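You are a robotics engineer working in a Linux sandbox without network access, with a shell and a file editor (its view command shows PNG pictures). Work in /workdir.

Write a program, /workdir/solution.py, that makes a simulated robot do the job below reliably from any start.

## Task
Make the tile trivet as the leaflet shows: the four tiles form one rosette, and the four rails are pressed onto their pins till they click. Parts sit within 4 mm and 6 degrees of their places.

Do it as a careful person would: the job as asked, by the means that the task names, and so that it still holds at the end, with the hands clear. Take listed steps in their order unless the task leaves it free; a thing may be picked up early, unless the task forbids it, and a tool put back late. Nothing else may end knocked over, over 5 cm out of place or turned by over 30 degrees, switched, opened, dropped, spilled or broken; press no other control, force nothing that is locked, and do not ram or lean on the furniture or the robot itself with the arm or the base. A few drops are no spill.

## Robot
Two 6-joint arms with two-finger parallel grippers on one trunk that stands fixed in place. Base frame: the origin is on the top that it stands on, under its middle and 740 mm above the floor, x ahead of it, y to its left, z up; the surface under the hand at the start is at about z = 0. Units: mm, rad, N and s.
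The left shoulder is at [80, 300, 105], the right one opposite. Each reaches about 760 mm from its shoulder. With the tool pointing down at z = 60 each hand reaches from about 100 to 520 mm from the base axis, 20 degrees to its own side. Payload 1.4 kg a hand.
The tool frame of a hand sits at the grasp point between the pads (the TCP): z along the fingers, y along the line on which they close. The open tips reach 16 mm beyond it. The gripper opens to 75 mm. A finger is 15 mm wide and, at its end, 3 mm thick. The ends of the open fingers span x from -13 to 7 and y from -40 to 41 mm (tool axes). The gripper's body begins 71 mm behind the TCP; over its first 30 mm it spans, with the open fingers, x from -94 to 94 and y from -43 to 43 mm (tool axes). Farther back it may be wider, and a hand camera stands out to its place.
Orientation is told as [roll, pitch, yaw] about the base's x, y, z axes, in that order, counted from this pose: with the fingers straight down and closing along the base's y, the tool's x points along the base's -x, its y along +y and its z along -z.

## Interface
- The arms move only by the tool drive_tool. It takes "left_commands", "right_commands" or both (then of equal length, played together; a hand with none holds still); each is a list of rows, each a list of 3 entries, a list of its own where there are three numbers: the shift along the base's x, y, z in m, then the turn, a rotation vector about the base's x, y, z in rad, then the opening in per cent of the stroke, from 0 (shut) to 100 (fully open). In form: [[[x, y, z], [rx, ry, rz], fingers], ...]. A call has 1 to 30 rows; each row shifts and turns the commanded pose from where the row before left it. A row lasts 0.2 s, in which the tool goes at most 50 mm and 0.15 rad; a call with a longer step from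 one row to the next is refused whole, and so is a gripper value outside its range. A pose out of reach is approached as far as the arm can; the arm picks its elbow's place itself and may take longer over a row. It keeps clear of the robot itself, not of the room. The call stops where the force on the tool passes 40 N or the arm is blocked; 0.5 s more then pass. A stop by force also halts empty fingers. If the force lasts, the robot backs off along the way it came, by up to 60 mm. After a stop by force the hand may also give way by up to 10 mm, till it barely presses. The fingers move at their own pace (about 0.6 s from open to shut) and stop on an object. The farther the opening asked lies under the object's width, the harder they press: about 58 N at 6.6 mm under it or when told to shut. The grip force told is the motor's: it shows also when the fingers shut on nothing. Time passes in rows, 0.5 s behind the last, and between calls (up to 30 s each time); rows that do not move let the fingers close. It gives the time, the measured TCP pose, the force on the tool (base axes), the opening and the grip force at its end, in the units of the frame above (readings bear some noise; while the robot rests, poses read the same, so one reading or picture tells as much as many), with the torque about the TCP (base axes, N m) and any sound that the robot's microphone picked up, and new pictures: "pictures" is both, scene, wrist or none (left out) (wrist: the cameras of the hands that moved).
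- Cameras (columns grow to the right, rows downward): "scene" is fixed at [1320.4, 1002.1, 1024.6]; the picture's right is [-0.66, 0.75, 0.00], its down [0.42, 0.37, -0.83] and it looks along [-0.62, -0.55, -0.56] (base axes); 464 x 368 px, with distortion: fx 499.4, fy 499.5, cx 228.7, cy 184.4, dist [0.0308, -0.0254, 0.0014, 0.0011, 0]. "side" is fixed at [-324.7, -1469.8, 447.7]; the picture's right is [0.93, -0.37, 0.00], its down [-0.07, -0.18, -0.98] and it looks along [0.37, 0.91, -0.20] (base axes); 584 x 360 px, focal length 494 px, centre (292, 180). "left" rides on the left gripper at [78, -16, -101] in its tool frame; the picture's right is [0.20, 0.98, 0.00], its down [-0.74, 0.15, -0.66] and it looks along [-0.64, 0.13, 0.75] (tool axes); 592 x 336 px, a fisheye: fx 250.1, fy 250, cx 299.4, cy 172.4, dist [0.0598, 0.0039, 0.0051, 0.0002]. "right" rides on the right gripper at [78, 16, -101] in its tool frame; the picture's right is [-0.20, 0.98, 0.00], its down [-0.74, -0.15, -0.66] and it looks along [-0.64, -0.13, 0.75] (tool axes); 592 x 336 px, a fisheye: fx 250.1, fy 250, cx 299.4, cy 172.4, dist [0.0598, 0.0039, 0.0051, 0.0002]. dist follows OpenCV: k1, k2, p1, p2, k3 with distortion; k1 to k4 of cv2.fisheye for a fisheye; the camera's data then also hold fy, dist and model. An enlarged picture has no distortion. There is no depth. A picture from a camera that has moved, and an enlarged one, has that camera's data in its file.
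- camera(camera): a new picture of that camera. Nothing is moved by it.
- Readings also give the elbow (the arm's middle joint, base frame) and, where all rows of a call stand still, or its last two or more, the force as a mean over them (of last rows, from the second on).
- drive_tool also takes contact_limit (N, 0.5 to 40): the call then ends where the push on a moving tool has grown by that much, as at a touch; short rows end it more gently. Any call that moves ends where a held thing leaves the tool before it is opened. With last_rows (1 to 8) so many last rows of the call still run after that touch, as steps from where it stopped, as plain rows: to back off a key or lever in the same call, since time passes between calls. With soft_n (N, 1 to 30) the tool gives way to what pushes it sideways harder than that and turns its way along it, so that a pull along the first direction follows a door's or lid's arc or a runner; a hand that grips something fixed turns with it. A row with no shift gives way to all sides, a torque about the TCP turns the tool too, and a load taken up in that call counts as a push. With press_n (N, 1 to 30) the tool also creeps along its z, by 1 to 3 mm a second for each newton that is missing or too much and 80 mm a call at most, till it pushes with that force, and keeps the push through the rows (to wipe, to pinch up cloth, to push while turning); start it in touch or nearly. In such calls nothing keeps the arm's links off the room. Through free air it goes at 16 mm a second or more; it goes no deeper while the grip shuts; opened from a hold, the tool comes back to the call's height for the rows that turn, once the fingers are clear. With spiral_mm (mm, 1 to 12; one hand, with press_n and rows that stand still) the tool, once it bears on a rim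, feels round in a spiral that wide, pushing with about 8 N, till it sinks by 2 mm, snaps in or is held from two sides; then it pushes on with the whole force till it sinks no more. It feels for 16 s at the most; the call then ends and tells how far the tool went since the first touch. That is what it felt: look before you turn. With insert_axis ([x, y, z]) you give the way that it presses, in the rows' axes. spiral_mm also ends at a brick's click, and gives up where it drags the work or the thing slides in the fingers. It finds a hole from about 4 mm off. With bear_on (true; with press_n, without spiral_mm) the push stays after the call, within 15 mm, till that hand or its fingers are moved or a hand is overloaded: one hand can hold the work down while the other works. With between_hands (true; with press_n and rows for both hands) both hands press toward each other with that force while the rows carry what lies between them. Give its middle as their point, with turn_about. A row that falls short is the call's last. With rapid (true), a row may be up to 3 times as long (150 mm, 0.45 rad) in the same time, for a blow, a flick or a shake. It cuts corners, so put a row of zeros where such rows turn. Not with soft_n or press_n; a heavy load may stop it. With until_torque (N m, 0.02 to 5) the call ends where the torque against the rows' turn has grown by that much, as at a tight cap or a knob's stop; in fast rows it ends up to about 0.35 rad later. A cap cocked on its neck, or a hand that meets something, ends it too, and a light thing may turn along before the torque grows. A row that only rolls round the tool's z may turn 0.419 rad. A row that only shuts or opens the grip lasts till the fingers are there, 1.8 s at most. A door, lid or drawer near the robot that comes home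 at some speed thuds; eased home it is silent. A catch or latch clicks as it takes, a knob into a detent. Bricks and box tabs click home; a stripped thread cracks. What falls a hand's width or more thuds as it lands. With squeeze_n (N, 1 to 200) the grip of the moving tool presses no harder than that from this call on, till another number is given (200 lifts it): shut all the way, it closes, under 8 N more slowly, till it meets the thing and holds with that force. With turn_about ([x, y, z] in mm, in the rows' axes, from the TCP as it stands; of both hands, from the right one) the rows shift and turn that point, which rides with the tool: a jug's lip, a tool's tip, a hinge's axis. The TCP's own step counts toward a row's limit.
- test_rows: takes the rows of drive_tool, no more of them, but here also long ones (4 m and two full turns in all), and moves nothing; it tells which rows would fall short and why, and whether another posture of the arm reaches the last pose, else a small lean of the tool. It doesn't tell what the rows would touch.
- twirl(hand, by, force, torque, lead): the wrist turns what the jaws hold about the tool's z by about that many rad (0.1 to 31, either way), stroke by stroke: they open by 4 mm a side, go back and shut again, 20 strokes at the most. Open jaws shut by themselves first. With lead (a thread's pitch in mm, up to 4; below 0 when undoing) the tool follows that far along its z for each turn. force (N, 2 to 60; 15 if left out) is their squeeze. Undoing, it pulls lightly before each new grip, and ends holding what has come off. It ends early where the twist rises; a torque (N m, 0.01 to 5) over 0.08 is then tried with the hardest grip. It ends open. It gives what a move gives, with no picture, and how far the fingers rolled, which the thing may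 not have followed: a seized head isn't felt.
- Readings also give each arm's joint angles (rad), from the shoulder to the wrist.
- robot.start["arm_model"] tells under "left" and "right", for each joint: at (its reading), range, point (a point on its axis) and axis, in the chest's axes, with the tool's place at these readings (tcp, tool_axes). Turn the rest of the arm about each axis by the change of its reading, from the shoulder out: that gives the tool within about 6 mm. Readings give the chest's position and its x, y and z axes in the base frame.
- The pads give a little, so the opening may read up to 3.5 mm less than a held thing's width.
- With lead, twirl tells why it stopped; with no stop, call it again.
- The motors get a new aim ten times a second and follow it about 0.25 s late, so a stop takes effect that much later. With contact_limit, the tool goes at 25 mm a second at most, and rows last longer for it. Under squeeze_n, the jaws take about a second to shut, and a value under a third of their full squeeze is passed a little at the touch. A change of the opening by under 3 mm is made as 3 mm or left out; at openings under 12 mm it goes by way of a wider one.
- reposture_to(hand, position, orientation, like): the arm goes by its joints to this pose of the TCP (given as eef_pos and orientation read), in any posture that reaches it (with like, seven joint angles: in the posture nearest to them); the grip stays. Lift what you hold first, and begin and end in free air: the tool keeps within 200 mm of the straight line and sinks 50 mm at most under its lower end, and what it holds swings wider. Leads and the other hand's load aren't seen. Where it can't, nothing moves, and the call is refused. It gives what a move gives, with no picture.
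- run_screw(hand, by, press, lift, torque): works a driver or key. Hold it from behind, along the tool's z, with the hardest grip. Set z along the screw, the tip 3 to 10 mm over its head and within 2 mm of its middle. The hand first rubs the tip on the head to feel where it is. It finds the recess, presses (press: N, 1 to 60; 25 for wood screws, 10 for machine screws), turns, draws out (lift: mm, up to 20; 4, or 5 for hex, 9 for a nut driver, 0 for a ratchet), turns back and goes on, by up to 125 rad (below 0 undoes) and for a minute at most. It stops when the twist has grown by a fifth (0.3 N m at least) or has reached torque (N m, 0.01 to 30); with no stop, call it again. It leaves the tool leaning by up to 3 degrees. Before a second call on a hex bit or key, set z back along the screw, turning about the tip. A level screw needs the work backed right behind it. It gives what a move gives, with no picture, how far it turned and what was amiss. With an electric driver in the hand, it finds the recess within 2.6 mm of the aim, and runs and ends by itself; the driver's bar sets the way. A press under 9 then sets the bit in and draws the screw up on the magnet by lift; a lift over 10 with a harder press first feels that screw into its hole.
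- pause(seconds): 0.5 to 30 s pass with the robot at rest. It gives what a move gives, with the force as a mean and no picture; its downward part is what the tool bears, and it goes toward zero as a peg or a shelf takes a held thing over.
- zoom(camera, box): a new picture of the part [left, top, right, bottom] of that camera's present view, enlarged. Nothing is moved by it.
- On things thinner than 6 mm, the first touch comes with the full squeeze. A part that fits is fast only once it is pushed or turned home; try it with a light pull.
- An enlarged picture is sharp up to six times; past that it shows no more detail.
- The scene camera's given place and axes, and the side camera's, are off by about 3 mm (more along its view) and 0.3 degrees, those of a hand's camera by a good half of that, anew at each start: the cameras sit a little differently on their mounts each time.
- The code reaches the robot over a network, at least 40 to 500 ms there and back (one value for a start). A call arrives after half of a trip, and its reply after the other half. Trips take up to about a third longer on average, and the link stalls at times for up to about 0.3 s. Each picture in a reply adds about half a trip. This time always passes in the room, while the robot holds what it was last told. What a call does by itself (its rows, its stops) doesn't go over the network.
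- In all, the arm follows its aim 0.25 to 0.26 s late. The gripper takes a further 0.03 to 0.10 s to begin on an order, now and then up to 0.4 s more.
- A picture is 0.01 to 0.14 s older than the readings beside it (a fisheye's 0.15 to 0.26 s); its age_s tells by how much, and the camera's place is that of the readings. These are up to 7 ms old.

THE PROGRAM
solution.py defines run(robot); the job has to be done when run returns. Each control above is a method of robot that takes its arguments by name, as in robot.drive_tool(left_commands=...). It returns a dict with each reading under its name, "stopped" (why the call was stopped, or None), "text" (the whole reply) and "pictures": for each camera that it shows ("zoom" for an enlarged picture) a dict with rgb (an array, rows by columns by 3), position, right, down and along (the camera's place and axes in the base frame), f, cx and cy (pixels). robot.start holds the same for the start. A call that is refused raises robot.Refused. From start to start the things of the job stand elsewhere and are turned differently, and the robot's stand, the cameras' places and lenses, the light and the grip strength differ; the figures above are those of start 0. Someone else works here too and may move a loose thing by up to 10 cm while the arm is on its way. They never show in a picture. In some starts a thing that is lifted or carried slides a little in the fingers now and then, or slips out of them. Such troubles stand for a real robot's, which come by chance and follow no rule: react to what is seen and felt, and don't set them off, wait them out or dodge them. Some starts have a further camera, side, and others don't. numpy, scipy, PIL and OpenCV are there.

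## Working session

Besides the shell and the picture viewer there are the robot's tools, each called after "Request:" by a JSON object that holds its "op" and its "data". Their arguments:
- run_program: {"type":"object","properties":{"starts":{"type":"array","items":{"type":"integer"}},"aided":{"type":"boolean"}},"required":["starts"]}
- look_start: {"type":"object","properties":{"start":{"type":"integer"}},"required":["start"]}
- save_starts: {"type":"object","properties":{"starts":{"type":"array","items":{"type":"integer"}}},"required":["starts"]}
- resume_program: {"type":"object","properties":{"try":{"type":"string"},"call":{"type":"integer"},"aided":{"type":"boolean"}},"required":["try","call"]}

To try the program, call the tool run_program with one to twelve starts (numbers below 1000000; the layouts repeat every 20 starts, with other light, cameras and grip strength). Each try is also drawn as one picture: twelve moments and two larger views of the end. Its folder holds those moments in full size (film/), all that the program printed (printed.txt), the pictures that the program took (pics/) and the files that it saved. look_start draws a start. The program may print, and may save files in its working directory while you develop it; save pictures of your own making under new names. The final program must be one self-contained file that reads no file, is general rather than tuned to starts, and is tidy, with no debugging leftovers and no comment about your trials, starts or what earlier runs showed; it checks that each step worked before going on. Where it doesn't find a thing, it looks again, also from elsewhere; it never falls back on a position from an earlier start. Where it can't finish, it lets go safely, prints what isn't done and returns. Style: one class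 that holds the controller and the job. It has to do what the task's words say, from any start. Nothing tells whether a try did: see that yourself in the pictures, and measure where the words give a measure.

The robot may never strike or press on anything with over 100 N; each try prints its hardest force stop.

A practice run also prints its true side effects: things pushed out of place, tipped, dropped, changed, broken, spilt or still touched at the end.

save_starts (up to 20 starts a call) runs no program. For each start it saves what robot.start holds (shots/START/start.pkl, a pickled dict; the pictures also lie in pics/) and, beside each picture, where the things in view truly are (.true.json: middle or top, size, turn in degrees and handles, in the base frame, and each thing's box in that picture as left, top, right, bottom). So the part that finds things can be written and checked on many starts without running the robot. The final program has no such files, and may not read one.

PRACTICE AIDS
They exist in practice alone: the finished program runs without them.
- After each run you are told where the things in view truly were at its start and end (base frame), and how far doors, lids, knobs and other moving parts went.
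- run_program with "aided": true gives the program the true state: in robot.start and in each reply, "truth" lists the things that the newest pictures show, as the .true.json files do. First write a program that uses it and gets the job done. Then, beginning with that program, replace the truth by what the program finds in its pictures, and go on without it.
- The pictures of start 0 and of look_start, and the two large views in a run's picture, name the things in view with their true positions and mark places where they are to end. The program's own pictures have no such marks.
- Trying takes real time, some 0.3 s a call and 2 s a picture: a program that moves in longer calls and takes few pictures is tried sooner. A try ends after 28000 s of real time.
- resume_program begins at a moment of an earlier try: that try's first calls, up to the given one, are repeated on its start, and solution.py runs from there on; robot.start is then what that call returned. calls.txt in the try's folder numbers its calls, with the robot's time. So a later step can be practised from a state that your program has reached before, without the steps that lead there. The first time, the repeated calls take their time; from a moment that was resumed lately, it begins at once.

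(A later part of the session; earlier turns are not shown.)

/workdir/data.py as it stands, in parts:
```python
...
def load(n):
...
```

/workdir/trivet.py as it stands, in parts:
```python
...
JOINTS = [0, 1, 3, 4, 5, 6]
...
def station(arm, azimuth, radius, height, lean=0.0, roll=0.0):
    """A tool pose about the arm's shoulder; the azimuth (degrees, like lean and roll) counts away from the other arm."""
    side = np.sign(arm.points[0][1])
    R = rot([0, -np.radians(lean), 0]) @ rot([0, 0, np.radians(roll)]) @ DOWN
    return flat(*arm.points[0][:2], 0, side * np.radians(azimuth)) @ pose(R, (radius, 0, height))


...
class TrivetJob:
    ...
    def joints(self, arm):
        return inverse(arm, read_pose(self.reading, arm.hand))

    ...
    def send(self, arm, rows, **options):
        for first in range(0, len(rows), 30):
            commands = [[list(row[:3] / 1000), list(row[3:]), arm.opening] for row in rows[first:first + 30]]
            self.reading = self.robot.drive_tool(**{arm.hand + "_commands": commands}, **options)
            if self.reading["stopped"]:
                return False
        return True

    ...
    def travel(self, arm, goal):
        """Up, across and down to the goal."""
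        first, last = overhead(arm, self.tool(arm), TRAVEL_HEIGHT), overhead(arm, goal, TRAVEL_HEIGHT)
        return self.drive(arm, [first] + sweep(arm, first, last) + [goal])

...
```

```bash
cd /workdir && cat > t10.py <<'E'
import pickle,glob,numpy as np
np.set_printoptions(precision=2,suppress=True,linewidth=160)
L=[(d,)+r for d in sorted(glob.glob('runs/013*')) for r in pickle.load(open(d+'/log.pkl','rb'))]
for mode in (0,.5,.8,1.1,'w'):
  for mv in range(3):
    print(mode,mv,*['xy %.2f/%.2f z %.2f/%.2f |'%(np.sqrt(np.mean(np.sum(E[:,:2]**2,1))),np.linalg.norm(E[:,:2],axis=1).max(),np.sqrt(np.mean(E[:,2]**2)),np.abs(E[:,2]).max()) for k in range(3) for E in [np.array([r[-1] for r in L if r[3]==mode and r[4]==mv and r[5]==k])]])
for r in L[:45]: print(r[1:6],np.degrees(r[6]),np.degrees(r[7]),r[8])
E
python3 t10.py
```

```text
0 0 xy 1.58/3.73 z 3.27/5.67 | xy 0.88/1.65 z 1.18/3.18 | xy 0.74/1.43 z 1.08/1.99 |
0 1 xy 1.39/2.20 z 0.91/1.71 | xy 1.00/2.03 z 1.13/2.16 | xy 0.80/1.35 z 0.81/1.47 |
0 2 xy 1.36/2.34 z 2.32/3.41 | xy 0.85/1.65 z 1.46/3.19 | xy 0.99/1.98 z 0.96/1.40 |
0.5 0 xy 1.30/2.12 z 1.23/2.61 | xy 1.04/1.52 z 1.75/3.91 | xy 1.32/3.19 z 0.94/1.71 |
0.5 1 xy 1.12/2.56 z 1.08/2.41 | xy 1.03/2.09 z 1.26/2.17 | xy 1.42/2.67 z 1.21/2.79 |
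0.5 2 xy 1.33/2.01 z 1.25/2.20 | xy 1.43/2.40 z 1.12/2.79 | xy 1.30/3.15 z 1.34/2.71 |
0.8 0 xy 1.51/2.66 z 1.83/4.09 | xy 2.33/3.40 z 1.36/3.50 | xy 2.06/3.69 z 1.90/3.90 |
0.8 1 xy 1.36/2.46 z 1.51/4.16 | xy 1.79/2.68 z 1.64/3.19 | xy 2.06/3.02 z 1.85/4.48 |
0.8 2 xy 1.79/3.74 z 1.51/3.18 | xy 2.35/4.82 z 1.40/3.27 | xy 1.83/3.14 z 1.33/3.46 |
1.1 0 xy 1.52/2.81 z 2.85/4.78 | xy 3.00/5.40 z 3.41/6.16 | xy 2.62/3.75 z 3.10/6.17 |
1.1 1 xy 2.98/6.47 z 2.50/4.47 | xy 4.58/7.29 z 3.12/5.49 | xy 3.98/6.48 z 3.21/5.98 |
1.1 2 xy 2.39/4.09 z 2.35/3.77 | xy 2.81/4.25 z 2.24/4.21 | xy 3.05/5.36 z 2.09/4.38 |
w 0 xy 2.26/4.03 z 1.81/3.09 | xy 1.24/3.06 z 1.18/2.36 | xy 0.98/1.98 z 0.91/2.69 |
w 1 xy 0.95/1.77 z 0.87/1.61 | xy 0.81/1.92 z 0.93/2.13 | xy 0.76/1.30 z 0.65/1.26 |
w 2 xy 0.71/1.30 z 0.80/1.91 | xy 1.01/1.83 z 0.76/1.41 | xy 0.99/1.91 z 0.45/0.87 |
('left', 400, 0, 0, 0) [-0.    0.26  2.32 -2.58  0.   -0.  ] [ 0.   -0.21 -0.25  0.42  0.1   0.23] [-0.3   0.1   2.51]
('left', 400, 0, 0, 1) [-0.    0.26  2.32 -2.58  0.   -0.  ] [-0.04 -0.15 -0.08  0.18  0.1   0.19] [-0.3   0.4   1.31]
('left', 400, 0, 0, 2) [-0.    0.26  2.32 -2.58  0.   -0.  ] [ 0.01 -0.14  0.09 -0.1   0.05  0.01] [0.1  0.1  0.51]
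('left', 400, 0, 1, 0) [-0.38 -0.39  0.43 -0.03 -0.   -0.38] [ 0.25  0.44 -0.41  0.24 -0.05 -0.16] [ 1.01 -1.51 -1.19]
('left', 400, 0, 1, 1) [-0.38 -0.39  0.43 -0.03 -0.   -0.38] [-0.08  0.38 -0.17  0.17 -0.   -0.13] [-0.49  0.39 -1.78]
('left', 400, 0, 1, 2) [-0.38 -0.39  0.43 -0.03 -0.   -0.38] [-0.04  0.21  0.03 -0.19 -0.1  -0.21] [ 0.31  0.19 -1.47]
('left', 400, 0, 2, 0) [-0.   -0.27 -2.31  2.58 -0.   -0.  ] [-0.02  0.02  0.43 -0.45  0.    0.04] [-0.1  0.1 -2. ]
('left', 400, 0, 2, 1) [-0.   -0.27 -2.31  2.58 -0.   -0.  ] [ 0.06 -0.04  0.02  0.13  0.05  0.06] [-0.4 -0.5  0.2]
('left', 400, 0, 2, 2) [-0.   -0.27 -2.31  2.58 -0.   -0.  ] [-0.19 -0.08 -0.11  0.03 -0.08 -0.13] [-0.1  1.2  1. ]
('left', 400, 0.5, 0, 0) [-0.    0.26  2.32 -2.59 -0.   -0.  ] [ 0.12 -0.55  0.85 -0.35  0.1   0.12] [-1.6  -1.4   0.05]
('left', 400, 0.5, 0, 1) [-0.    0.26  2.32 -2.59 -0.   -0.  ] [-0.08 -0.43 -0.27  0.08  0.07 -0.03] [0.8  1.3  3.91]
('left', 400, 0.5, 0, 2) [-0.    0.26  2.32 -2.59 -0.   -0.  ] [ 0.3  -0.01  0.17 -0.11  0.03  0.12] [ 0.5  -2.   -0.69]
('left', 400, 0.5, 1, 0) [-0.05 -0.32  0.74 -0.41 -0.   -0.05] [-0.21  0.21 -0.1  -0.04 -0.28 -0.09] [ 0.18  0.83 -0.82]
('left', 400, 0.5, 1, 1) [-0.05 -0.32  0.74 -0.41 -0.   -0.05] [ 0.01  0.22  0.16 -0.    0.    0.12] [-0.72 -0.47 -2.1 ]
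('left', 400, 0.5, 1, 2) [-0.05 -0.32  0.74 -0.41 -0.   -0.05] [-0.    0.05 -0.49  0.12 -0.03 -0.  ] [1.57 0.73 1.68]
('left', 400, 0.5, 2, 0) [-0.   -0.27 -2.32  2.58 -0.   -0.  ] [ 0.14 -0.09 -0.04  0.08  0.1  -0.03] [ 0.1 -0.7  0.7]
('left', 400, 0.5, 2, 1) [-0.   -0.27 -2.32  2.58 -0.   -0.  ] [-0.13 -0.09 -0.53  0.37  0.13 -0.14] [0.2  1.6  2.79]
('left', 400, 0.5, 2, 2) [-0.   -0.27 -2.32  2.58 -0.   -0.  ] [-0.12 -0.04  0.64 -0.31 -0.31  0.11] [-1.2  -0.7  -2.18]
('left', 400, 0.8, 0, 0) [-0.    0.3   2.27 -2.57 -0.   -0.  ] [ 0.44  0.31 -0.12  0.22  0.33  0.04] [ 0.1  -2.3  -1.71]
('left', 400, 0.8, 0, 1) [-0.    0.3   2.27 -2.57 -0.   -0.  ] [-0.3   0.05  0.26 -0.26 -0.1   0.22] [-0.6  1.6 -1.4]
('left', 400, 0.8, 0, 2) [-0.    0.3   2.27 -2.57 -0.   -0.  ] [ 0.13 -0.21 -0.61  0.44  0.13 -0.21] [ 1.1 -0.   3.9]
('left', 400, 0.8, 1, 0) [-0.35  0.11 -0.63  0.52 -0.   -0.35] [-0.34  0.17 -0.12  0.08 -0.13 -0.05] [-0.65  1.91 -0.54]
('left', 400, 0.8, 1, 1) [-0.35  0.11 -0.63  0.52 -0.   -0.35] [ 0.23 -0.03  0.68 -0.42 -0.07  0.46] [-0.25 -2.29 -2.61]
('left', 400, 0.8, 1, 2) [-0.35  0.11 -0.63  0.52 -0.   -0.35] [-0.23 -0.2  -0.02  0.12 -0.06 -0.4 ] [-1.05  1.21  1.48]
('left', 400, 0.8, 2, 0) [-0.   -0.22 -2.39  2.61 -0.   -0.  ] [-0.08  0.02 -0.23  0.01  0.02 -0.08] [0.6  1.   0.79]
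('left', 400, 0.8, 2, 1) [-0.   -0.22 -2.39  2.61 -0.   -0.  ] [ 0.28 -0.22  0.41  0.01  0.11  0.04] [-1.   -2.3  -0.28]
('left', 400, 0.8, 2, 2) [-0.   -0.22 -2.39  2.61 -0.   -0.  ] [-0.09  0.14 -0.43  0.02 -0.13  0.32] [1.7  1.   0.87]
('left', 400, 1.1, 0, 0) [-0.    0.2   2.41 -2.62 -0.   -0.  ] [-0.19  0.17  0.35 -0.29 -0.08 -0.07] [-0.9  0.8 -2.6]
('left', 400, 1.1, 0, 1) [-0.    0.2   2.41 -2.62 -0.   -0.  ] [ 0.41 -0.13 -1.1   0.59  0.39  0.4 ] [ 3.19 -0.5   5.28]
('left', 400, 1.1, 0, 2) [-0.    0.2   2.41 -2.62 -0.   -0.  ] [-0.35  0.16  1.23 -0.77 -0.2  -0.7 ] [-3.5   0.6  -6.17]
('left', 400, 1.1, 1, 0) [ 0.54  0.68 -0.92  0.22  0.    0.54] [ 0.38  0.1  -1.19  0.92 -0.03  0.33] [ 2.65 -1.88  4.47]
('left', 400, 1.1, 1, 1) [ 0.54  0.68 -0.92  0.22  0.    0.54] [-0.22  0.02  0.91 -0.45 -0.02 -0.23] [-2.84  0.32 -3.88]
('left', 400, 1.1, 1, 2) [ 0.54  0.68 -0.92  0.22  0.    0.54] [ 0.21 -0.41 -0.76  0.17 -0.19  0.16] [ 3.65 -0.48  5.98]
('left', 400, 1.1, 2, 0) [-0.   -0.21 -2.41  2.61 -0.   -0.  ] [ 0.09 -0.03  0.33 -0.1  -0.02 -0.03] [-0.69 -1.1  -1.19]
('left', 400, 1.1, 2, 1) [-0.   -0.21 -2.41  2.61 -0.   -0.  ] [-0.5  -0.17  0.26 -0.15 -0.15  0.19] [-1.29  2.7   0.11]
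('left', 400, 1.1, 2, 2) [-0.   -0.21 -2.41  2.61 -0.   -0.  ] [ 0.35 -0.05  0.27 -0.25  0.3  -0.34] [ 0.1 -1.6 -1.1]
('left', 400, 'w', 0, 0) [-0.    0.22  2.39 -2.61 -0.   -0.  ] [-0.21  0.56 -0.93  0.47  0.18 -0.16] [0.79 2.7  0.05]
('left', 400, 'w', 0, 1) [-0.    0.22  2.39 -2.61 -0.   -0.  ] [-0.15  0.22 -0.44  0.32 -0.07  0.14] [0.29 1.   0.48]
('left', 400, 'w', 0, 2) [-0.    0.22  2.39 -2.61 -0.   -0.  ] [0.16 0.2  0.31 0.05 0.16 0.04] [-1.4  -1.4  -2.69]
('left', 400, 'w', 1, 0) [ 0.32 -0.17  0.59 -0.42  0.    0.32] [-0.11 -0.03 -0.01 -0.11 -0.08  0.06] [0.38 0.76 0.28]
('left', 400, 'w', 1, 1) [ 0.32 -0.17  0.59 -0.42  0.    0.32] [-0.12  0.19 -0.04  0.03 -0.1  -0.11] [-0.32  0.46 -1.02]
('left', 400, 'w', 1, 2) [ 0.32 -0.17  0.59 -0.42  0.    0.32] [ 0.11 -0.15  0.06 -0.07  0.05  0.23] [ 0.48 -0.54  0.69]
('left', 400, 'w', 2, 0) [-0.   -0.26 -2.33  2.59 -0.   -0.  ] [ 0.01  0.15  0.2  -0.24  0.05 -0.22] [-0.2   0.1  -1.91]
('left', 400, 'w', 2, 1) [-0.   -0.26 -2.33  2.59 -0.   -0.  ] [-0.02 -0.19  0.12  0.12  0.03  0.04] [-0.9  -0.2   0.82]
('left', 400, 'w', 2, 2) [-0.   -0.26 -2.33  2.59 -0.   -0.  ] [-0.01 -0.05  0.03  0.01  0.13  0.05] [-0.3  0.3  0.1]
```

```bash
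cd /workdir && cat > solution.py <<'E'
import sys; sys.path.insert(0,'/workdir')
import pickle
from trivet import *
np.set_printoptions(precision=2,suppress=True,linewidth=160)
def run(robot):
    j=TrivetJob(robot); out=[]
    j.ff=0; j.idle=np.radians(.05)
    arm=j.arms[0]
    T0=station(arm,20,380,70,0,40); j.travel(arm,T0)
    c=np.zeros(3)
    def note(tag): out.append((tag,c.copy(),np.array(j.reading['left_eef_pos']),j.joints(arm),np.array(j.reading['left_joint angles'])[JOINTS],j.reading['time'],j.reading['left_ft_force']))
    note('arrive')
    for k in range(3): j.send(arm,[np.zeros(6)]); note('zero')
    for k in range(2): j.reading=robot.pause(seconds=3); note('pause')
    for k in range(2): j.send(arm,[np.zeros(6)]*10); note('zero10')
    for k in range(4): j.send(arm,[np.r_[0,0,.01*(-1)**k,0,0,0]]); note('tiny')
    for ax in (1,2,0):
        for s in [1]*10+[-1]*16+[1]*6:
            d=np.eye(6)[ax]*.6*s; c+=d[:3]; j.send(arm,[d]); note('ax%d'%ax)
    pickle.dump(out,open('log.pkl','wb'))
E
```

```text
(no output)
```

Request:
{"op": "run_program", "data": {"starts": [22]}}

```text
start 22: the program ran to its end; ended at 113 s after 108 calls; force stops 0; side effects: none; picture: runs/014_start22/film.png
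truly, at the start (base frame, mm): trivet base middle [275.0, 133.0, 11.0], turned -52.0 degrees; patterned tile middle [265.0, 482.0, 15.0], turned -156.0 degrees; patterned tile middle [222.0, 314.0, 11.0], turned -29.0 degrees; patterned tile middle [363.0, 436.0, 15.0], turned 6.0 degrees; patterned tile middle [418.0, 347.0, 15.0], turned 53.0 degrees; long rail middle [415.0, -123.0, 17.0], turned -89.0 degrees; short rail middle [264.0, -94.0, 17.0], turned -157.0 degrees; long rail middle [358.0, -124.0, 17.0], turned -89.0 degrees; short rail middle [154.0, -164.0, 12.0], turned 100.0 degrees; tile board middle [345.0, 383.0, 5.0], turned -87.0 degrees; rail board middle [330.0, -124.0, 5.0], turned -89.0 degrees; jar carrier middle [575.0, -213.0, 16.0], turned -90.0 degrees; trivet leaflet middle [577.0, 138.0, 133.0], turned -90.0 degrees; tomato jar middle [475.0, 377.0, -214.0], turned -90.0 degrees; oak stave middle [340.0, 450.0, -212.0], turned -90.0 degrees; oak stave middle [275.0, 450.0, -212.0], turned -90.0 degrees
truly, at the end (base frame, mm): trivet base middle [275.0, 133.0, 11.0], turned -52.0 degrees; patterned tile middle [265.0, 482.0, 15.0], turned -156.0 degrees; patterned tile middle [222.0, 314.0, 11.0], turned -29.0 degrees; patterned tile middle [363.0, 436.0, 15.0], turned 6.0 degrees; patterned tile middle [418.0, 347.0, 15.0], turned 53.0 degrees; long rail middle [415.0, -123.0, 17.0], turned -89.0 degrees; short rail middle [264.0, -94.0, 17.0], turned -157.0 degrees; long rail middle [358.0, -124.0, 17.0], turned -89.0 degrees; short rail middle [154.0, -164.0, 12.0], turned 100.0 degrees; tile board middle [345.0, 383.0, 5.0], turned -87.0 degrees; rail board middle [330.0, -124.0, 5.0], turned -89.0 degrees; jar carrier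 middle [575.0, -213.0, 16.0], turned -90.0 degrees; oak stave middle [340.0, 450.0, -212.0], turned -90.0 degrees; tomato jar middle [475.0, 377.0, -214.0], turned -90.0 degrees; oak stave middle [340.0, 515.0, -212.0], turned -90.0 degrees; oak stave middle [275.0, 450.0, -212.0], turned -90.0 degrees
```

```bash
cd /workdir && python3 -c "
import pickle,numpy as np
np.set_printoptions(precision=2,suppress=True,linewidth=160)
L=pickle.load(open('runs/014_start22/log.pkl','rb'))
for r in L: print(r[0],r[1],r[2]-L[0][2],np.degrees(r[3]-L[0][3]),r[5],r[6])
"
```

```text
arrive [0. 0. 0.] [0. 0. 0.] [0. 0. 0. 0. 0. 0.] 3.2 [7.1, 3.5, 1.5]
zero [0. 0. 0.] [-0.7 -0.3 -0.7] [0.05 0.06 0.09 0.08 0.12 0.05] 4.1 [1.5, -0.8, 0.0]
zero [0. 0. 0.] [-0.7 -0.3 -0.7] [0.05 0.06 0.09 0.08 0.12 0.05] 5.0 [0.7, 0.5, 0.2]
zero [0. 0. 0.] [-0.7 -0.3 -0.7] [ 0.02  0.16 -0.05  0.21  0.05  0.02] 6.0 [0.9, 1.3, 0.1]
pause [0. 0. 0.] [-0.8 -0.3 -0.8] [0.01 0.14 0.01 0.18 0.05 0.01] 9.7 [0.7, -0.6, 0.1]
pause [0. 0. 0.] [-0.8 -0.3 -0.9] [0.01 0.14 0.03 0.15 0.05 0.01] 13.5 [0.1, 0.2, 0.0]
zero10 [0. 0. 0.] [-0.9 -0.2 -1. ] [-0.    0.13  0.07  0.12  0.05 -0.  ] 16.2 [0.3, -0.3, 0.7]
zero10 [0. 0. 0.] [-0.9 -0.2 -1. ] [-0.    0.13  0.07  0.12  0.05 -0.  ] 18.9 [0.3, -0.4, 0.2]
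tiny [0. 0. 0.] [-0.9 -0.2 -1. ] [-0.    0.13  0.07  0.12  0.05 -0.  ] 19.9 [0.5, 1.3, 1.2]
tiny [0. 0. 0.] [-0.9 -0.2 -1.1] [-0.    0.13  0.09  0.1   0.05 -0.  ] 20.8 [0.0, 0.3, 0.4]
tiny [0. 0. 0.] [-1.  -0.2 -1.1] [-0.01  0.1   0.13  0.09  0.05 -0.01] 21.7 [0.7, 0.9, 0.1]
tiny [0. 0. 0.] [-1.  -0.2 -1.1] [-0.01  0.1   0.13  0.09  0.05 -0.01] 22.6 [0.6, -0.3, 0.7]
ax1 [0.  0.6 0. ] [-1.8  0.7 -1.2] [-0.18  0.14  0.11  0.19  0.03 -0.13] 23.6 [0.3, -0.8, -0.6]
ax1 [0.  1.2 0. ] [-2.   1.7 -1.3] [-0.34  0.17  0.09  0.19  0.03 -0.05] 24.5 [1.0, 0.2, 0.2]
ax1 [0.  1.8 0. ] [-2.   1.7 -1.3] [-0.31  0.07  0.22  0.06  0.1  -0.03] 25.5 [-0.4, -1.2, -0.7]
ax1 [0.  2.4 0. ] [-2.5  2.8 -1.4] [-0.49  0.2   0.07  0.22  0.08 -0.15] 26.4 [-9.1, -4.9, -2.2]
ax1 [0. 3. 0.] [-1.4  2.9 -1.1] [-0.45  0.29 -0.16  0.19  0.05 -0.11] 27.4 [-2.6, -1.6, 0.0]
ax1 [0.  3.6 0. ] [-1.6  3.8 -1.2] [-0.58  0.33 -0.21  0.2   0.05 -0.23] 28.3 [-1.2, -0.8, -0.5]
ax1 [0.  4.2 0. ] [-1.6  3.8 -1.2] [-0.58  0.33 -0.21  0.2   0.05 -0.23] 29.2 [-2.0, -1.1, -0.4]
ax1 [0.  4.8 0. ] [-1.6  4.4 -0.8] [-0.67  0.22 -0.14  0.08  0.02 -0.27] 30.1 [-2.5, -1.7, -1.0]
ax1 [0.  5.4 0. ] [-1.5  5.7 -0.7] [-0.8   0.27 -0.26  0.06  0.09 -0.35] 31.1 [-2.0, -1.1, 0.0]
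ax1 [0. 6. 0.] [ 0.4  6.3 -0.6] [-0.76  0.62 -0.86  0.18  0.11 -0.31] 32.0 [1.7, 0.6, 0.7]
ax1 [0.  5.4 0. ] [-0.7  6.4 -1.3] [-0.85  0.53 -0.53  0.07  0.09 -0.39] 32.9 [2.3, 0.0, 1.5]
ax1 [0.  4.8 0. ] [-0.7  6.5 -1.5] [-0.89  0.64 -0.64  0.16  0.02 -0.43] 33.9 [1.3, -0.8, 0.6]
ax1 [0.  4.2 0. ] [-1.4  4.8 -2.7] [-0.66  0.63 -0.33  0.13  0.11 -0.38] 34.8 [2.4, 1.2, 1.1]
ax1 [0.  3.6 0. ] [-1.8  5.1 -3. ] [-0.73  0.56 -0.15  0.02  0.11 -0.33] 35.7 [5.8, 2.5, 2.4]
ax1 [0. 3. 0.] [-1.9  4.7 -3.3] [-0.67  0.69 -0.25  0.16  0.14 -0.38] 36.6 [0.9, 0.5, -0.1]
ax1 [0.  2.4 0. ] [-1.9  4.1 -3.2] [-0.59  0.62 -0.18  0.15  0.14 -0.31] 37.6 [1.0, 1.1, -1.1]
ax1 [0.  1.8 0. ] [-2.7  3.7 -4. ] [-0.63  0.48  0.25 -0.08  0.02 -0.35] 38.5 [3.3, 2.2, 1.2]
ax1 [0.  1.2 0. ] [-2.8  3.5 -4. ] [-0.58  0.5   0.21  0.01  0.11 -0.29] 39.5 [2.2, 1.3, -0.1]
ax1 [0.  0.6 0. ] [-2.5  3.1 -4. ] [-0.5   0.54  0.15  0.03  0.11 -0.33] 40.4 [-0.2, 0.7, -0.7]
ax1 [ 0. -0.  0.] [-1.9  1.4 -3.9] [-0.27  0.47  0.24 -0.02  0.07 -0.1 ] 41.3 [2.9, 0.6, 0.1]
ax1 [ 0.  -0.6  0. ] [-2.   1.5 -3.9] [-0.27  0.49  0.2   0.02  0.11 -0.1 ] 42.2 [1.3, 0.5, 0.1]
ax1 [ 0.  -1.2  0. ] [-1.6  0.3 -3.8] [-0.1   0.46  0.23  0.03  0.11  0.07] 43.2 [1.4, 1.7, 0.5]
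ax1 [ 0.  -1.8  0. ] [-1.6  0.3 -3.8] [-0.1   0.46  0.23  0.03  0.11  0.07] 44.1 [1.6, 2.1, -0.4]
ax1 [ 0.  -2.4  0. ] [-2.2 -0.2 -4.8] [-0.09  0.39  0.59 -0.17  0.04  0.08] 45.1 [1.6, 1.9, 0.1]
ax1 [ 0. -3.  0.] [-2.3 -0.2 -4.8] [-0.1   0.37  0.63 -0.18  0.04  0.07] 46.0 [1.6, 1.3, 0.7]
ax1 [ 0.  -3.6  0. ] [-1.9 -1.5 -4.9] [ 0.09  0.33  0.71 -0.23  0.04  0.26] 46.9 [2.3, 1.8, 0.3]
ax1 [ 0. -3.  0.] [-2.2 -0.8 -4.8] [-0.03  0.32  0.7  -0.21  0.04  0.26] 47.8 [1.5, 0.6, 0.6]
ax1 [ 0.  -2.4  0. ] [-2.1 -1.2 -4.8] [ 0.06  0.35  0.66 -0.16  0.09  0.23] 48.8 [2.5, 0.8, 0.5]
ax1 [ 0.  -1.8  0. ] [-2.5 -0.4 -4.9] [-0.1   0.29  0.77 -0.25  0.04  0.19] 49.7 [0.4, -0.3, -0.5]
ax1 [ 0.  -1.2  0. ] [-2.4 -0.4 -4.9] [-0.09  0.32  0.73 -0.24  0.04  0.19] 50.7 [0.2, 0.3, -1.5]
ax1 [ 0.  -0.6  0. ] [-2.2  0.1 -4.1] [-0.13  0.29  0.58 -0.14  0.11  0.27] 51.7 [-6.6, -3.2, -2.4]
ax1 [ 0. -0.  0.] [-1.2  0.8 -3.6] [-0.17  0.32  0.37 -0.22  0.07  0.23] 52.6 [-1.0, -1.3, -1.1]
ax2 [ 0.  -0.   0.6] [-1.   0.8 -3.1] [-0.16  0.36  0.2  -0.08  0.07  0.24] 53.5 [-1.2, -0.7, -0.9]
ax2 [ 0.  -0.   1.2] [-0.9  0.9 -3.1] [-0.17  0.39  0.15 -0.06  0.07  0.23] 54.5 [-1.3, -0.1, -1.1]
ax2 [ 0.  -0.   1.8] [-0.5  0.9 -1.2] [-0.16  0.28 -0.13  0.17  0.05  0.24] 55.4 [-1.0, -0.3, -0.8]
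ax2 [ 0.  -0.   2.4] [-0.4  1.  -1.2] [-0.14  0.22 -0.05  0.06  0.12  0.27] 56.4 [-0.8, -0.5, -1.1]
ax2 [ 0. -0.  3.] [-0.6  1.3  0.1] [-0.2   0.23 -0.36  0.4   0.08  0.2 ] 57.3 [1.9, -1.2, -0.1]
ax2 [ 0.  -0.   3.6] [-0.3  0.9  0. ] [-0.13  0.26 -0.38  0.39  0.08  0.27] 58.2 [-1.2, -0.7, -0.7]
ax2 [ 0.  -0.   4.2] [-0.8  2.2 -0.2] [-0.32  0.28 -0.37  0.36  0.08  0.08] 59.2 [1.9, 0.4, 1.7]
ax2 [ 0.  -0.   4.8] [-1.3  1.7  0.6] [-0.29  0.33 -0.59  0.74  0.07  0.11] 60.2 [-1.7, -1.4, -0.2]
ax2 [ 0.  -0.   5.4] [-1.   0.7  0.6] [-0.14  0.31 -0.56  0.73  0.07  0.15] 61.2 [-4.5, -2.1, -1.0]
ax2 [ 0. -0.  6.] [-1.   2.3  2.8] [-0.36  0.26 -1.    1.06  0.05  0.04] 62.1 [6.5, 2.0, 0.0]
ax2 [ 0.  -0.   5.4] [-0.6  2.1  2.4] [-0.29  0.24 -0.9   0.89  0.12  0.12] 63.0 [1.4, -0.1, 0.6]
ax2 [ 0.  -0.   4.8] [-0.7  2.   2.4] [-0.28  0.2  -0.85  0.87  0.12  0.12] 64.0 [1.9, -0.3, 0.9]
ax2 [ 0.  -0.   4.2] [-0.7  2.   2.4] [-0.28  0.2  -0.85  0.87  0.12  0.12] 64.9 [1.5, 0.0, 0.7]
ax2 [ 0.  -0.   3.6] [-0.2  1.7  2.1] [-0.21  0.29 -0.92  0.85  0.12  0.19] 65.8 [-0.3, 0.4, 0.7]
ax2 [ 0. -0.  3.] [-0.8  1.6  0.6] [-0.26  0.26 -0.51  0.57  0.05  0.14] 66.8 [0.8, 0.4, 0.7]
ax2 [ 0.  -0.   2.4] [-0.7  1.4  0.4] [-0.23  0.27 -0.47  0.52  0.05  0.17] 67.7 [1.1, -0.7, -0.2]
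ax2 [ 0.  -0.   1.8] [-0.6  1.2  0.2] [-0.2   0.27 -0.43  0.48  0.05  0.2 ] 68.6 [2.2, 1.3, 0.6]
ax2 [ 0.  -0.   1.2] [-0.7  1.1  0.2] [-0.18  0.25 -0.4   0.47  0.05  0.1 ] 69.5 [0.6, 1.0, 1.4]
ax2 [ 0.  -0.   0.6] [-1.   1.  -1.3] [-0.18  0.36 -0.21  0.33  0.07  0.11] 70.5 [0.8, 1.0, 1.2]
ax2 [ 0. -0. -0.] [-1.   1.3 -1.4] [-0.24  0.35 -0.17  0.26  0.03  0.16] 71.5 [1.0, -0.7, -0.3]
ax2 [ 0.  -0.  -0.6] [-1.   1.3 -1.4] [-0.24  0.35 -0.17  0.26  0.03  0.16] 72.4 [1.1, -0.1, 0.6]
ax2 [ 0.  -0.  -1.2] [-0.3  1.7 -1.7] [-0.25  0.26  0.01 -0.1   0.02  0.09] 73.4 [2.6, 1.0, 1.3]
ax2 [ 0.  -0.  -1.8] [-1.3  1.5 -3.5] [-0.27  0.37  0.28 -0.17  0.07  0.13] 74.3 [2.0, 1.7, 1.2]
ax2 [ 0.  -0.  -2.4] [-1.4  1.4 -3.6] [-0.26  0.34  0.35 -0.21  0.07  0.14] 75.3 [1.0, 0.6, -0.1]
ax2 [ 0. -0. -3.] [-1.6  1.1 -5.5] [-0.23  0.3   0.85 -0.66  0.07  0.17] 76.2 [-1.8, -1.4, -1.7]
ax2 [ 0.  -0.  -3.6] [-1.6  1.5 -5.4] [-0.28  0.33  0.77 -0.62  0.07  0.12] 77.2 [0.0, -0.1, 0.2]
ax2 [ 0. -0. -3.] [-1.5  1.2 -4.4] [-0.23  0.32  0.56 -0.4   0.07  0.06] 78.1 [-2.4, -1.2, -2.9]
ax2 [ 0.  -0.  -2.4] [-1.3  1.3 -4.7] [-0.23  0.38  0.53 -0.43  0.07  0.05] 79.1 [-1.2, -1.6, -1.3]
ax2 [ 0.  -0.  -1.8] [-1.2  1.3 -4.4] [-0.2   0.3   0.57 -0.48  0.14  0.09] 80.0 [1.9, -0.1, 0.6]
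ax2 [ 0.  -0.  -1.2] [-1.5  2.1 -5. ] [-0.34  0.37  0.61 -0.55  0.11  0.01] 81.0 [-0.1, -0.8, -0.2]
ax2 [ 0.  -0.  -0.6] [-1.1  1.9 -3.8] [-0.31  0.3   0.44 -0.42  0.05  0.03] 81.9 [-1.4, -0.5, -0.2]
ax2 [ 0. -0. -0.] [-1.   2.  -3.6] [-0.32  0.33  0.35 -0.35  0.05  0.03] 82.8 [2.5, 1.1, 0.1]
ax0 [ 0.6 -0.  -0. ] [-0.3  2.3 -1.9] [-0.33  0.31 -0.04 -0.11  0.02  0.07] 83.8 [-1.6, -1.9, -0.1]
ax0 [ 1.2 -0.  -0. ] [-0.1  2.2 -2. ] [-0.3   0.36 -0.09 -0.11  0.02 -0.01] 84.7 [-2.2, -1.2, 0.0]
ax0 [ 1.8 -0.  -0. ] [ 0.2  1.4 -1.9] [-0.15  0.25  0.04 -0.22  0.09  0.13] 85.7 [-1.9, -1.2, -1.6]
ax0 [ 2.4 -0.  -0. ] [ 1.1  1.7 -1.9] [-0.14  0.49 -0.33 -0.09  0.09  0.15] 86.6 [-2.9, -0.6, -0.6]
ax0 [ 3. -0. -0.] [ 1.1  1.7 -1.9] [-0.14  0.49 -0.33 -0.09  0.09  0.15] 87.5 [-2.3, -0.4, -0.8]
ax0 [ 3.6 -0.  -0. ] [ 1.2  1.7 -1.9] [-0.14  0.51 -0.37 -0.07  0.09  0.15] 88.5 [-1.6, -0.5, -0.2]
ax0 [ 4.2 -0.  -0. ] [ 2.3  2.5 -1.2] [-0.2   0.71 -0.85  0.1   0.03  0.09] 89.4 [-3.5, -0.9, -1.4]
ax0 [ 4.8 -0.  -0. ] [ 3.4  2.1 -2. ] [-0.06  0.9  -0.98 -0.01  0.07  0.11] 90.3 [-6.0, -2.5, -0.9]
ax0 [ 5.4 -0.  -0. ] [ 3.3  2.  -1.4] [-0.05  1.03 -1.3   0.34  0.09  0.12] 91.3 [-2.8, -1.0, -1.2]
ax0 [ 6. -0. -0.] [ 3.4  2.1 -1.4] [-0.05  1.06 -1.35  0.36  0.09  0.12] 92.2 [-3.7, -0.3, -0.8]
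ax0 [ 5.4 -0.  -0. ] [ 2.9  2.3 -0.9] [-0.11  0.96 -1.3   0.41  0.09  0.06] 93.1 [-3.0, -1.0, -1.4]
ax0 [ 4.8 -0.  -0. ] [ 3.1  2.5 -1.1] [-0.13  1.02 -1.35  0.4   0.09  0.16] 94.0 [-1.0, 0.0, -0.5]
ax0 [ 4.2 -0.  -0. ] [ 3.5  2.8 -1.2] [-0.16  0.97 -1.27  0.21  0.07  0.13] 95.0 [0.6, 0.2, 1.0]
ax0 [ 3.6 -0.  -0. ] [ 3.3  2.4 -0.9] [-0.11  1.05 -1.44  0.46  0.09  0.18] 95.9 [0.8, 1.0, 1.0]
ax0 [ 3. -0. -0.] [ 2.3  2.  -1.9] [-0.13  1.06 -1.2   0.46  0.05  0.16] 96.8 [1.8, 0.4, 1.0]
ax0 [ 2.4 -0.  -0. ] [ 0.6  1.6 -3.2] [-0.19  1.   -0.76  0.41  0.02  0.1 ] 97.7 [1.3, 0.0, 0.8]
ax0 [ 1.8 -0.  -0. ] [ 0.1  1.2 -3.6] [-0.13  0.92 -0.54  0.34  0.11  0.16] 98.7 [5.9, 2.4, 0.2]
ax0 [ 1.2 -0.  -0. ] [-0.6  1.2 -4.5] [-0.18  0.83 -0.17  0.11  0.08  0.11] 99.6 [2.4, 1.6, 1.0]
ax0 [ 0.6 -0.  -0. ] [-0.6  1.2 -4.5] [-0.18  0.83 -0.17  0.11  0.08  0.11] 100.6 [2.0, 1.4, 0.1]
ax0 [-0. -0. -0.] [-0.7  1.6 -4.6] [-0.23  0.85 -0.18  0.1   0.08  0.05] 101.5 [1.9, 1.1, 0.3]
ax0 [-0.6 -0.  -0. ] [-2.4  1.  -4.1] [-0.28  0.43  0.37  0.01  0.04  0.12] 102.5 [2.8, 0.2, 0.7]
ax0 [-1.2 -0.  -0. ] [-2.4  1.  -4.2] [-0.28  0.43  0.39 -0.01  0.04  0.12] 103.4 [2.7, 1.0, 1.1]
ax0 [-1.8 -0.  -0. ] [-2.5  1.  -4.2] [-0.28  0.41  0.43 -0.02  0.04  0.12] 104.3 [2.1, 1.3, -0.7]
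ax0 [-2.4 -0.  -0. ] [-3.4  0.7 -4. ] [-0.3   0.17  0.76 -0.11  0.04  0.1 ] 105.2 [2.3, 1.2, 0.8]
ax0 [-3. -0. -0.] [-3.4  0.7 -4.1] [-0.3   0.17  0.78 -0.14  0.04  0.1 ] 106.2 [1.5, 1.0, 0.4]
ax0 [-3.6 -0.  -0. ] [-3.5  0.7 -4.1] [-0.3   0.15  0.81 -0.15  0.04  0.1 ] 107.1 [2.6, 0.3, -0.8]
ax0 [-3. -0. -0.] [-3.5  0.7 -4.1] [-0.3   0.15  0.81 -0.15  0.04  0.1 ] 108.1 [2.2, 1.3, 1.0]
ax0 [-2.4 -0.  -0. ] [-3.5  0.7 -4. ] [-0.3   0.15  0.79 -0.13  0.04  0.1 ] 109.0 [2.9, 0.8, 0.4]
ax0 [-1.8 -0.  -0. ] [-2.9  0.8 -3.5] [-0.29  0.12  0.7  -0.17  0.02  0.11] 109.9 [-2.4, -1.0, -1.1]
ax0 [-1.2 -0.  -0. ] [-2.9  0.6 -3.5] [-0.26  0.1   0.74 -0.18  0.02  0.14] 110.9 [-0.5, 0.9, -1.2]
ax0 [-0.6 -0.  -0. ] [-2.9  0.7 -3.5] [-0.25  0.01  0.85 -0.3   0.09  0.15] 111.9 [-1.2, 0.0, 0.0]
ax0 [-0. -0. -0.] [-1.6  1.3 -2. ] [-0.25  0.04  0.42 -0.19  0.08  0.15] 112.8 [-5.7, -3.6, -3.3]
```

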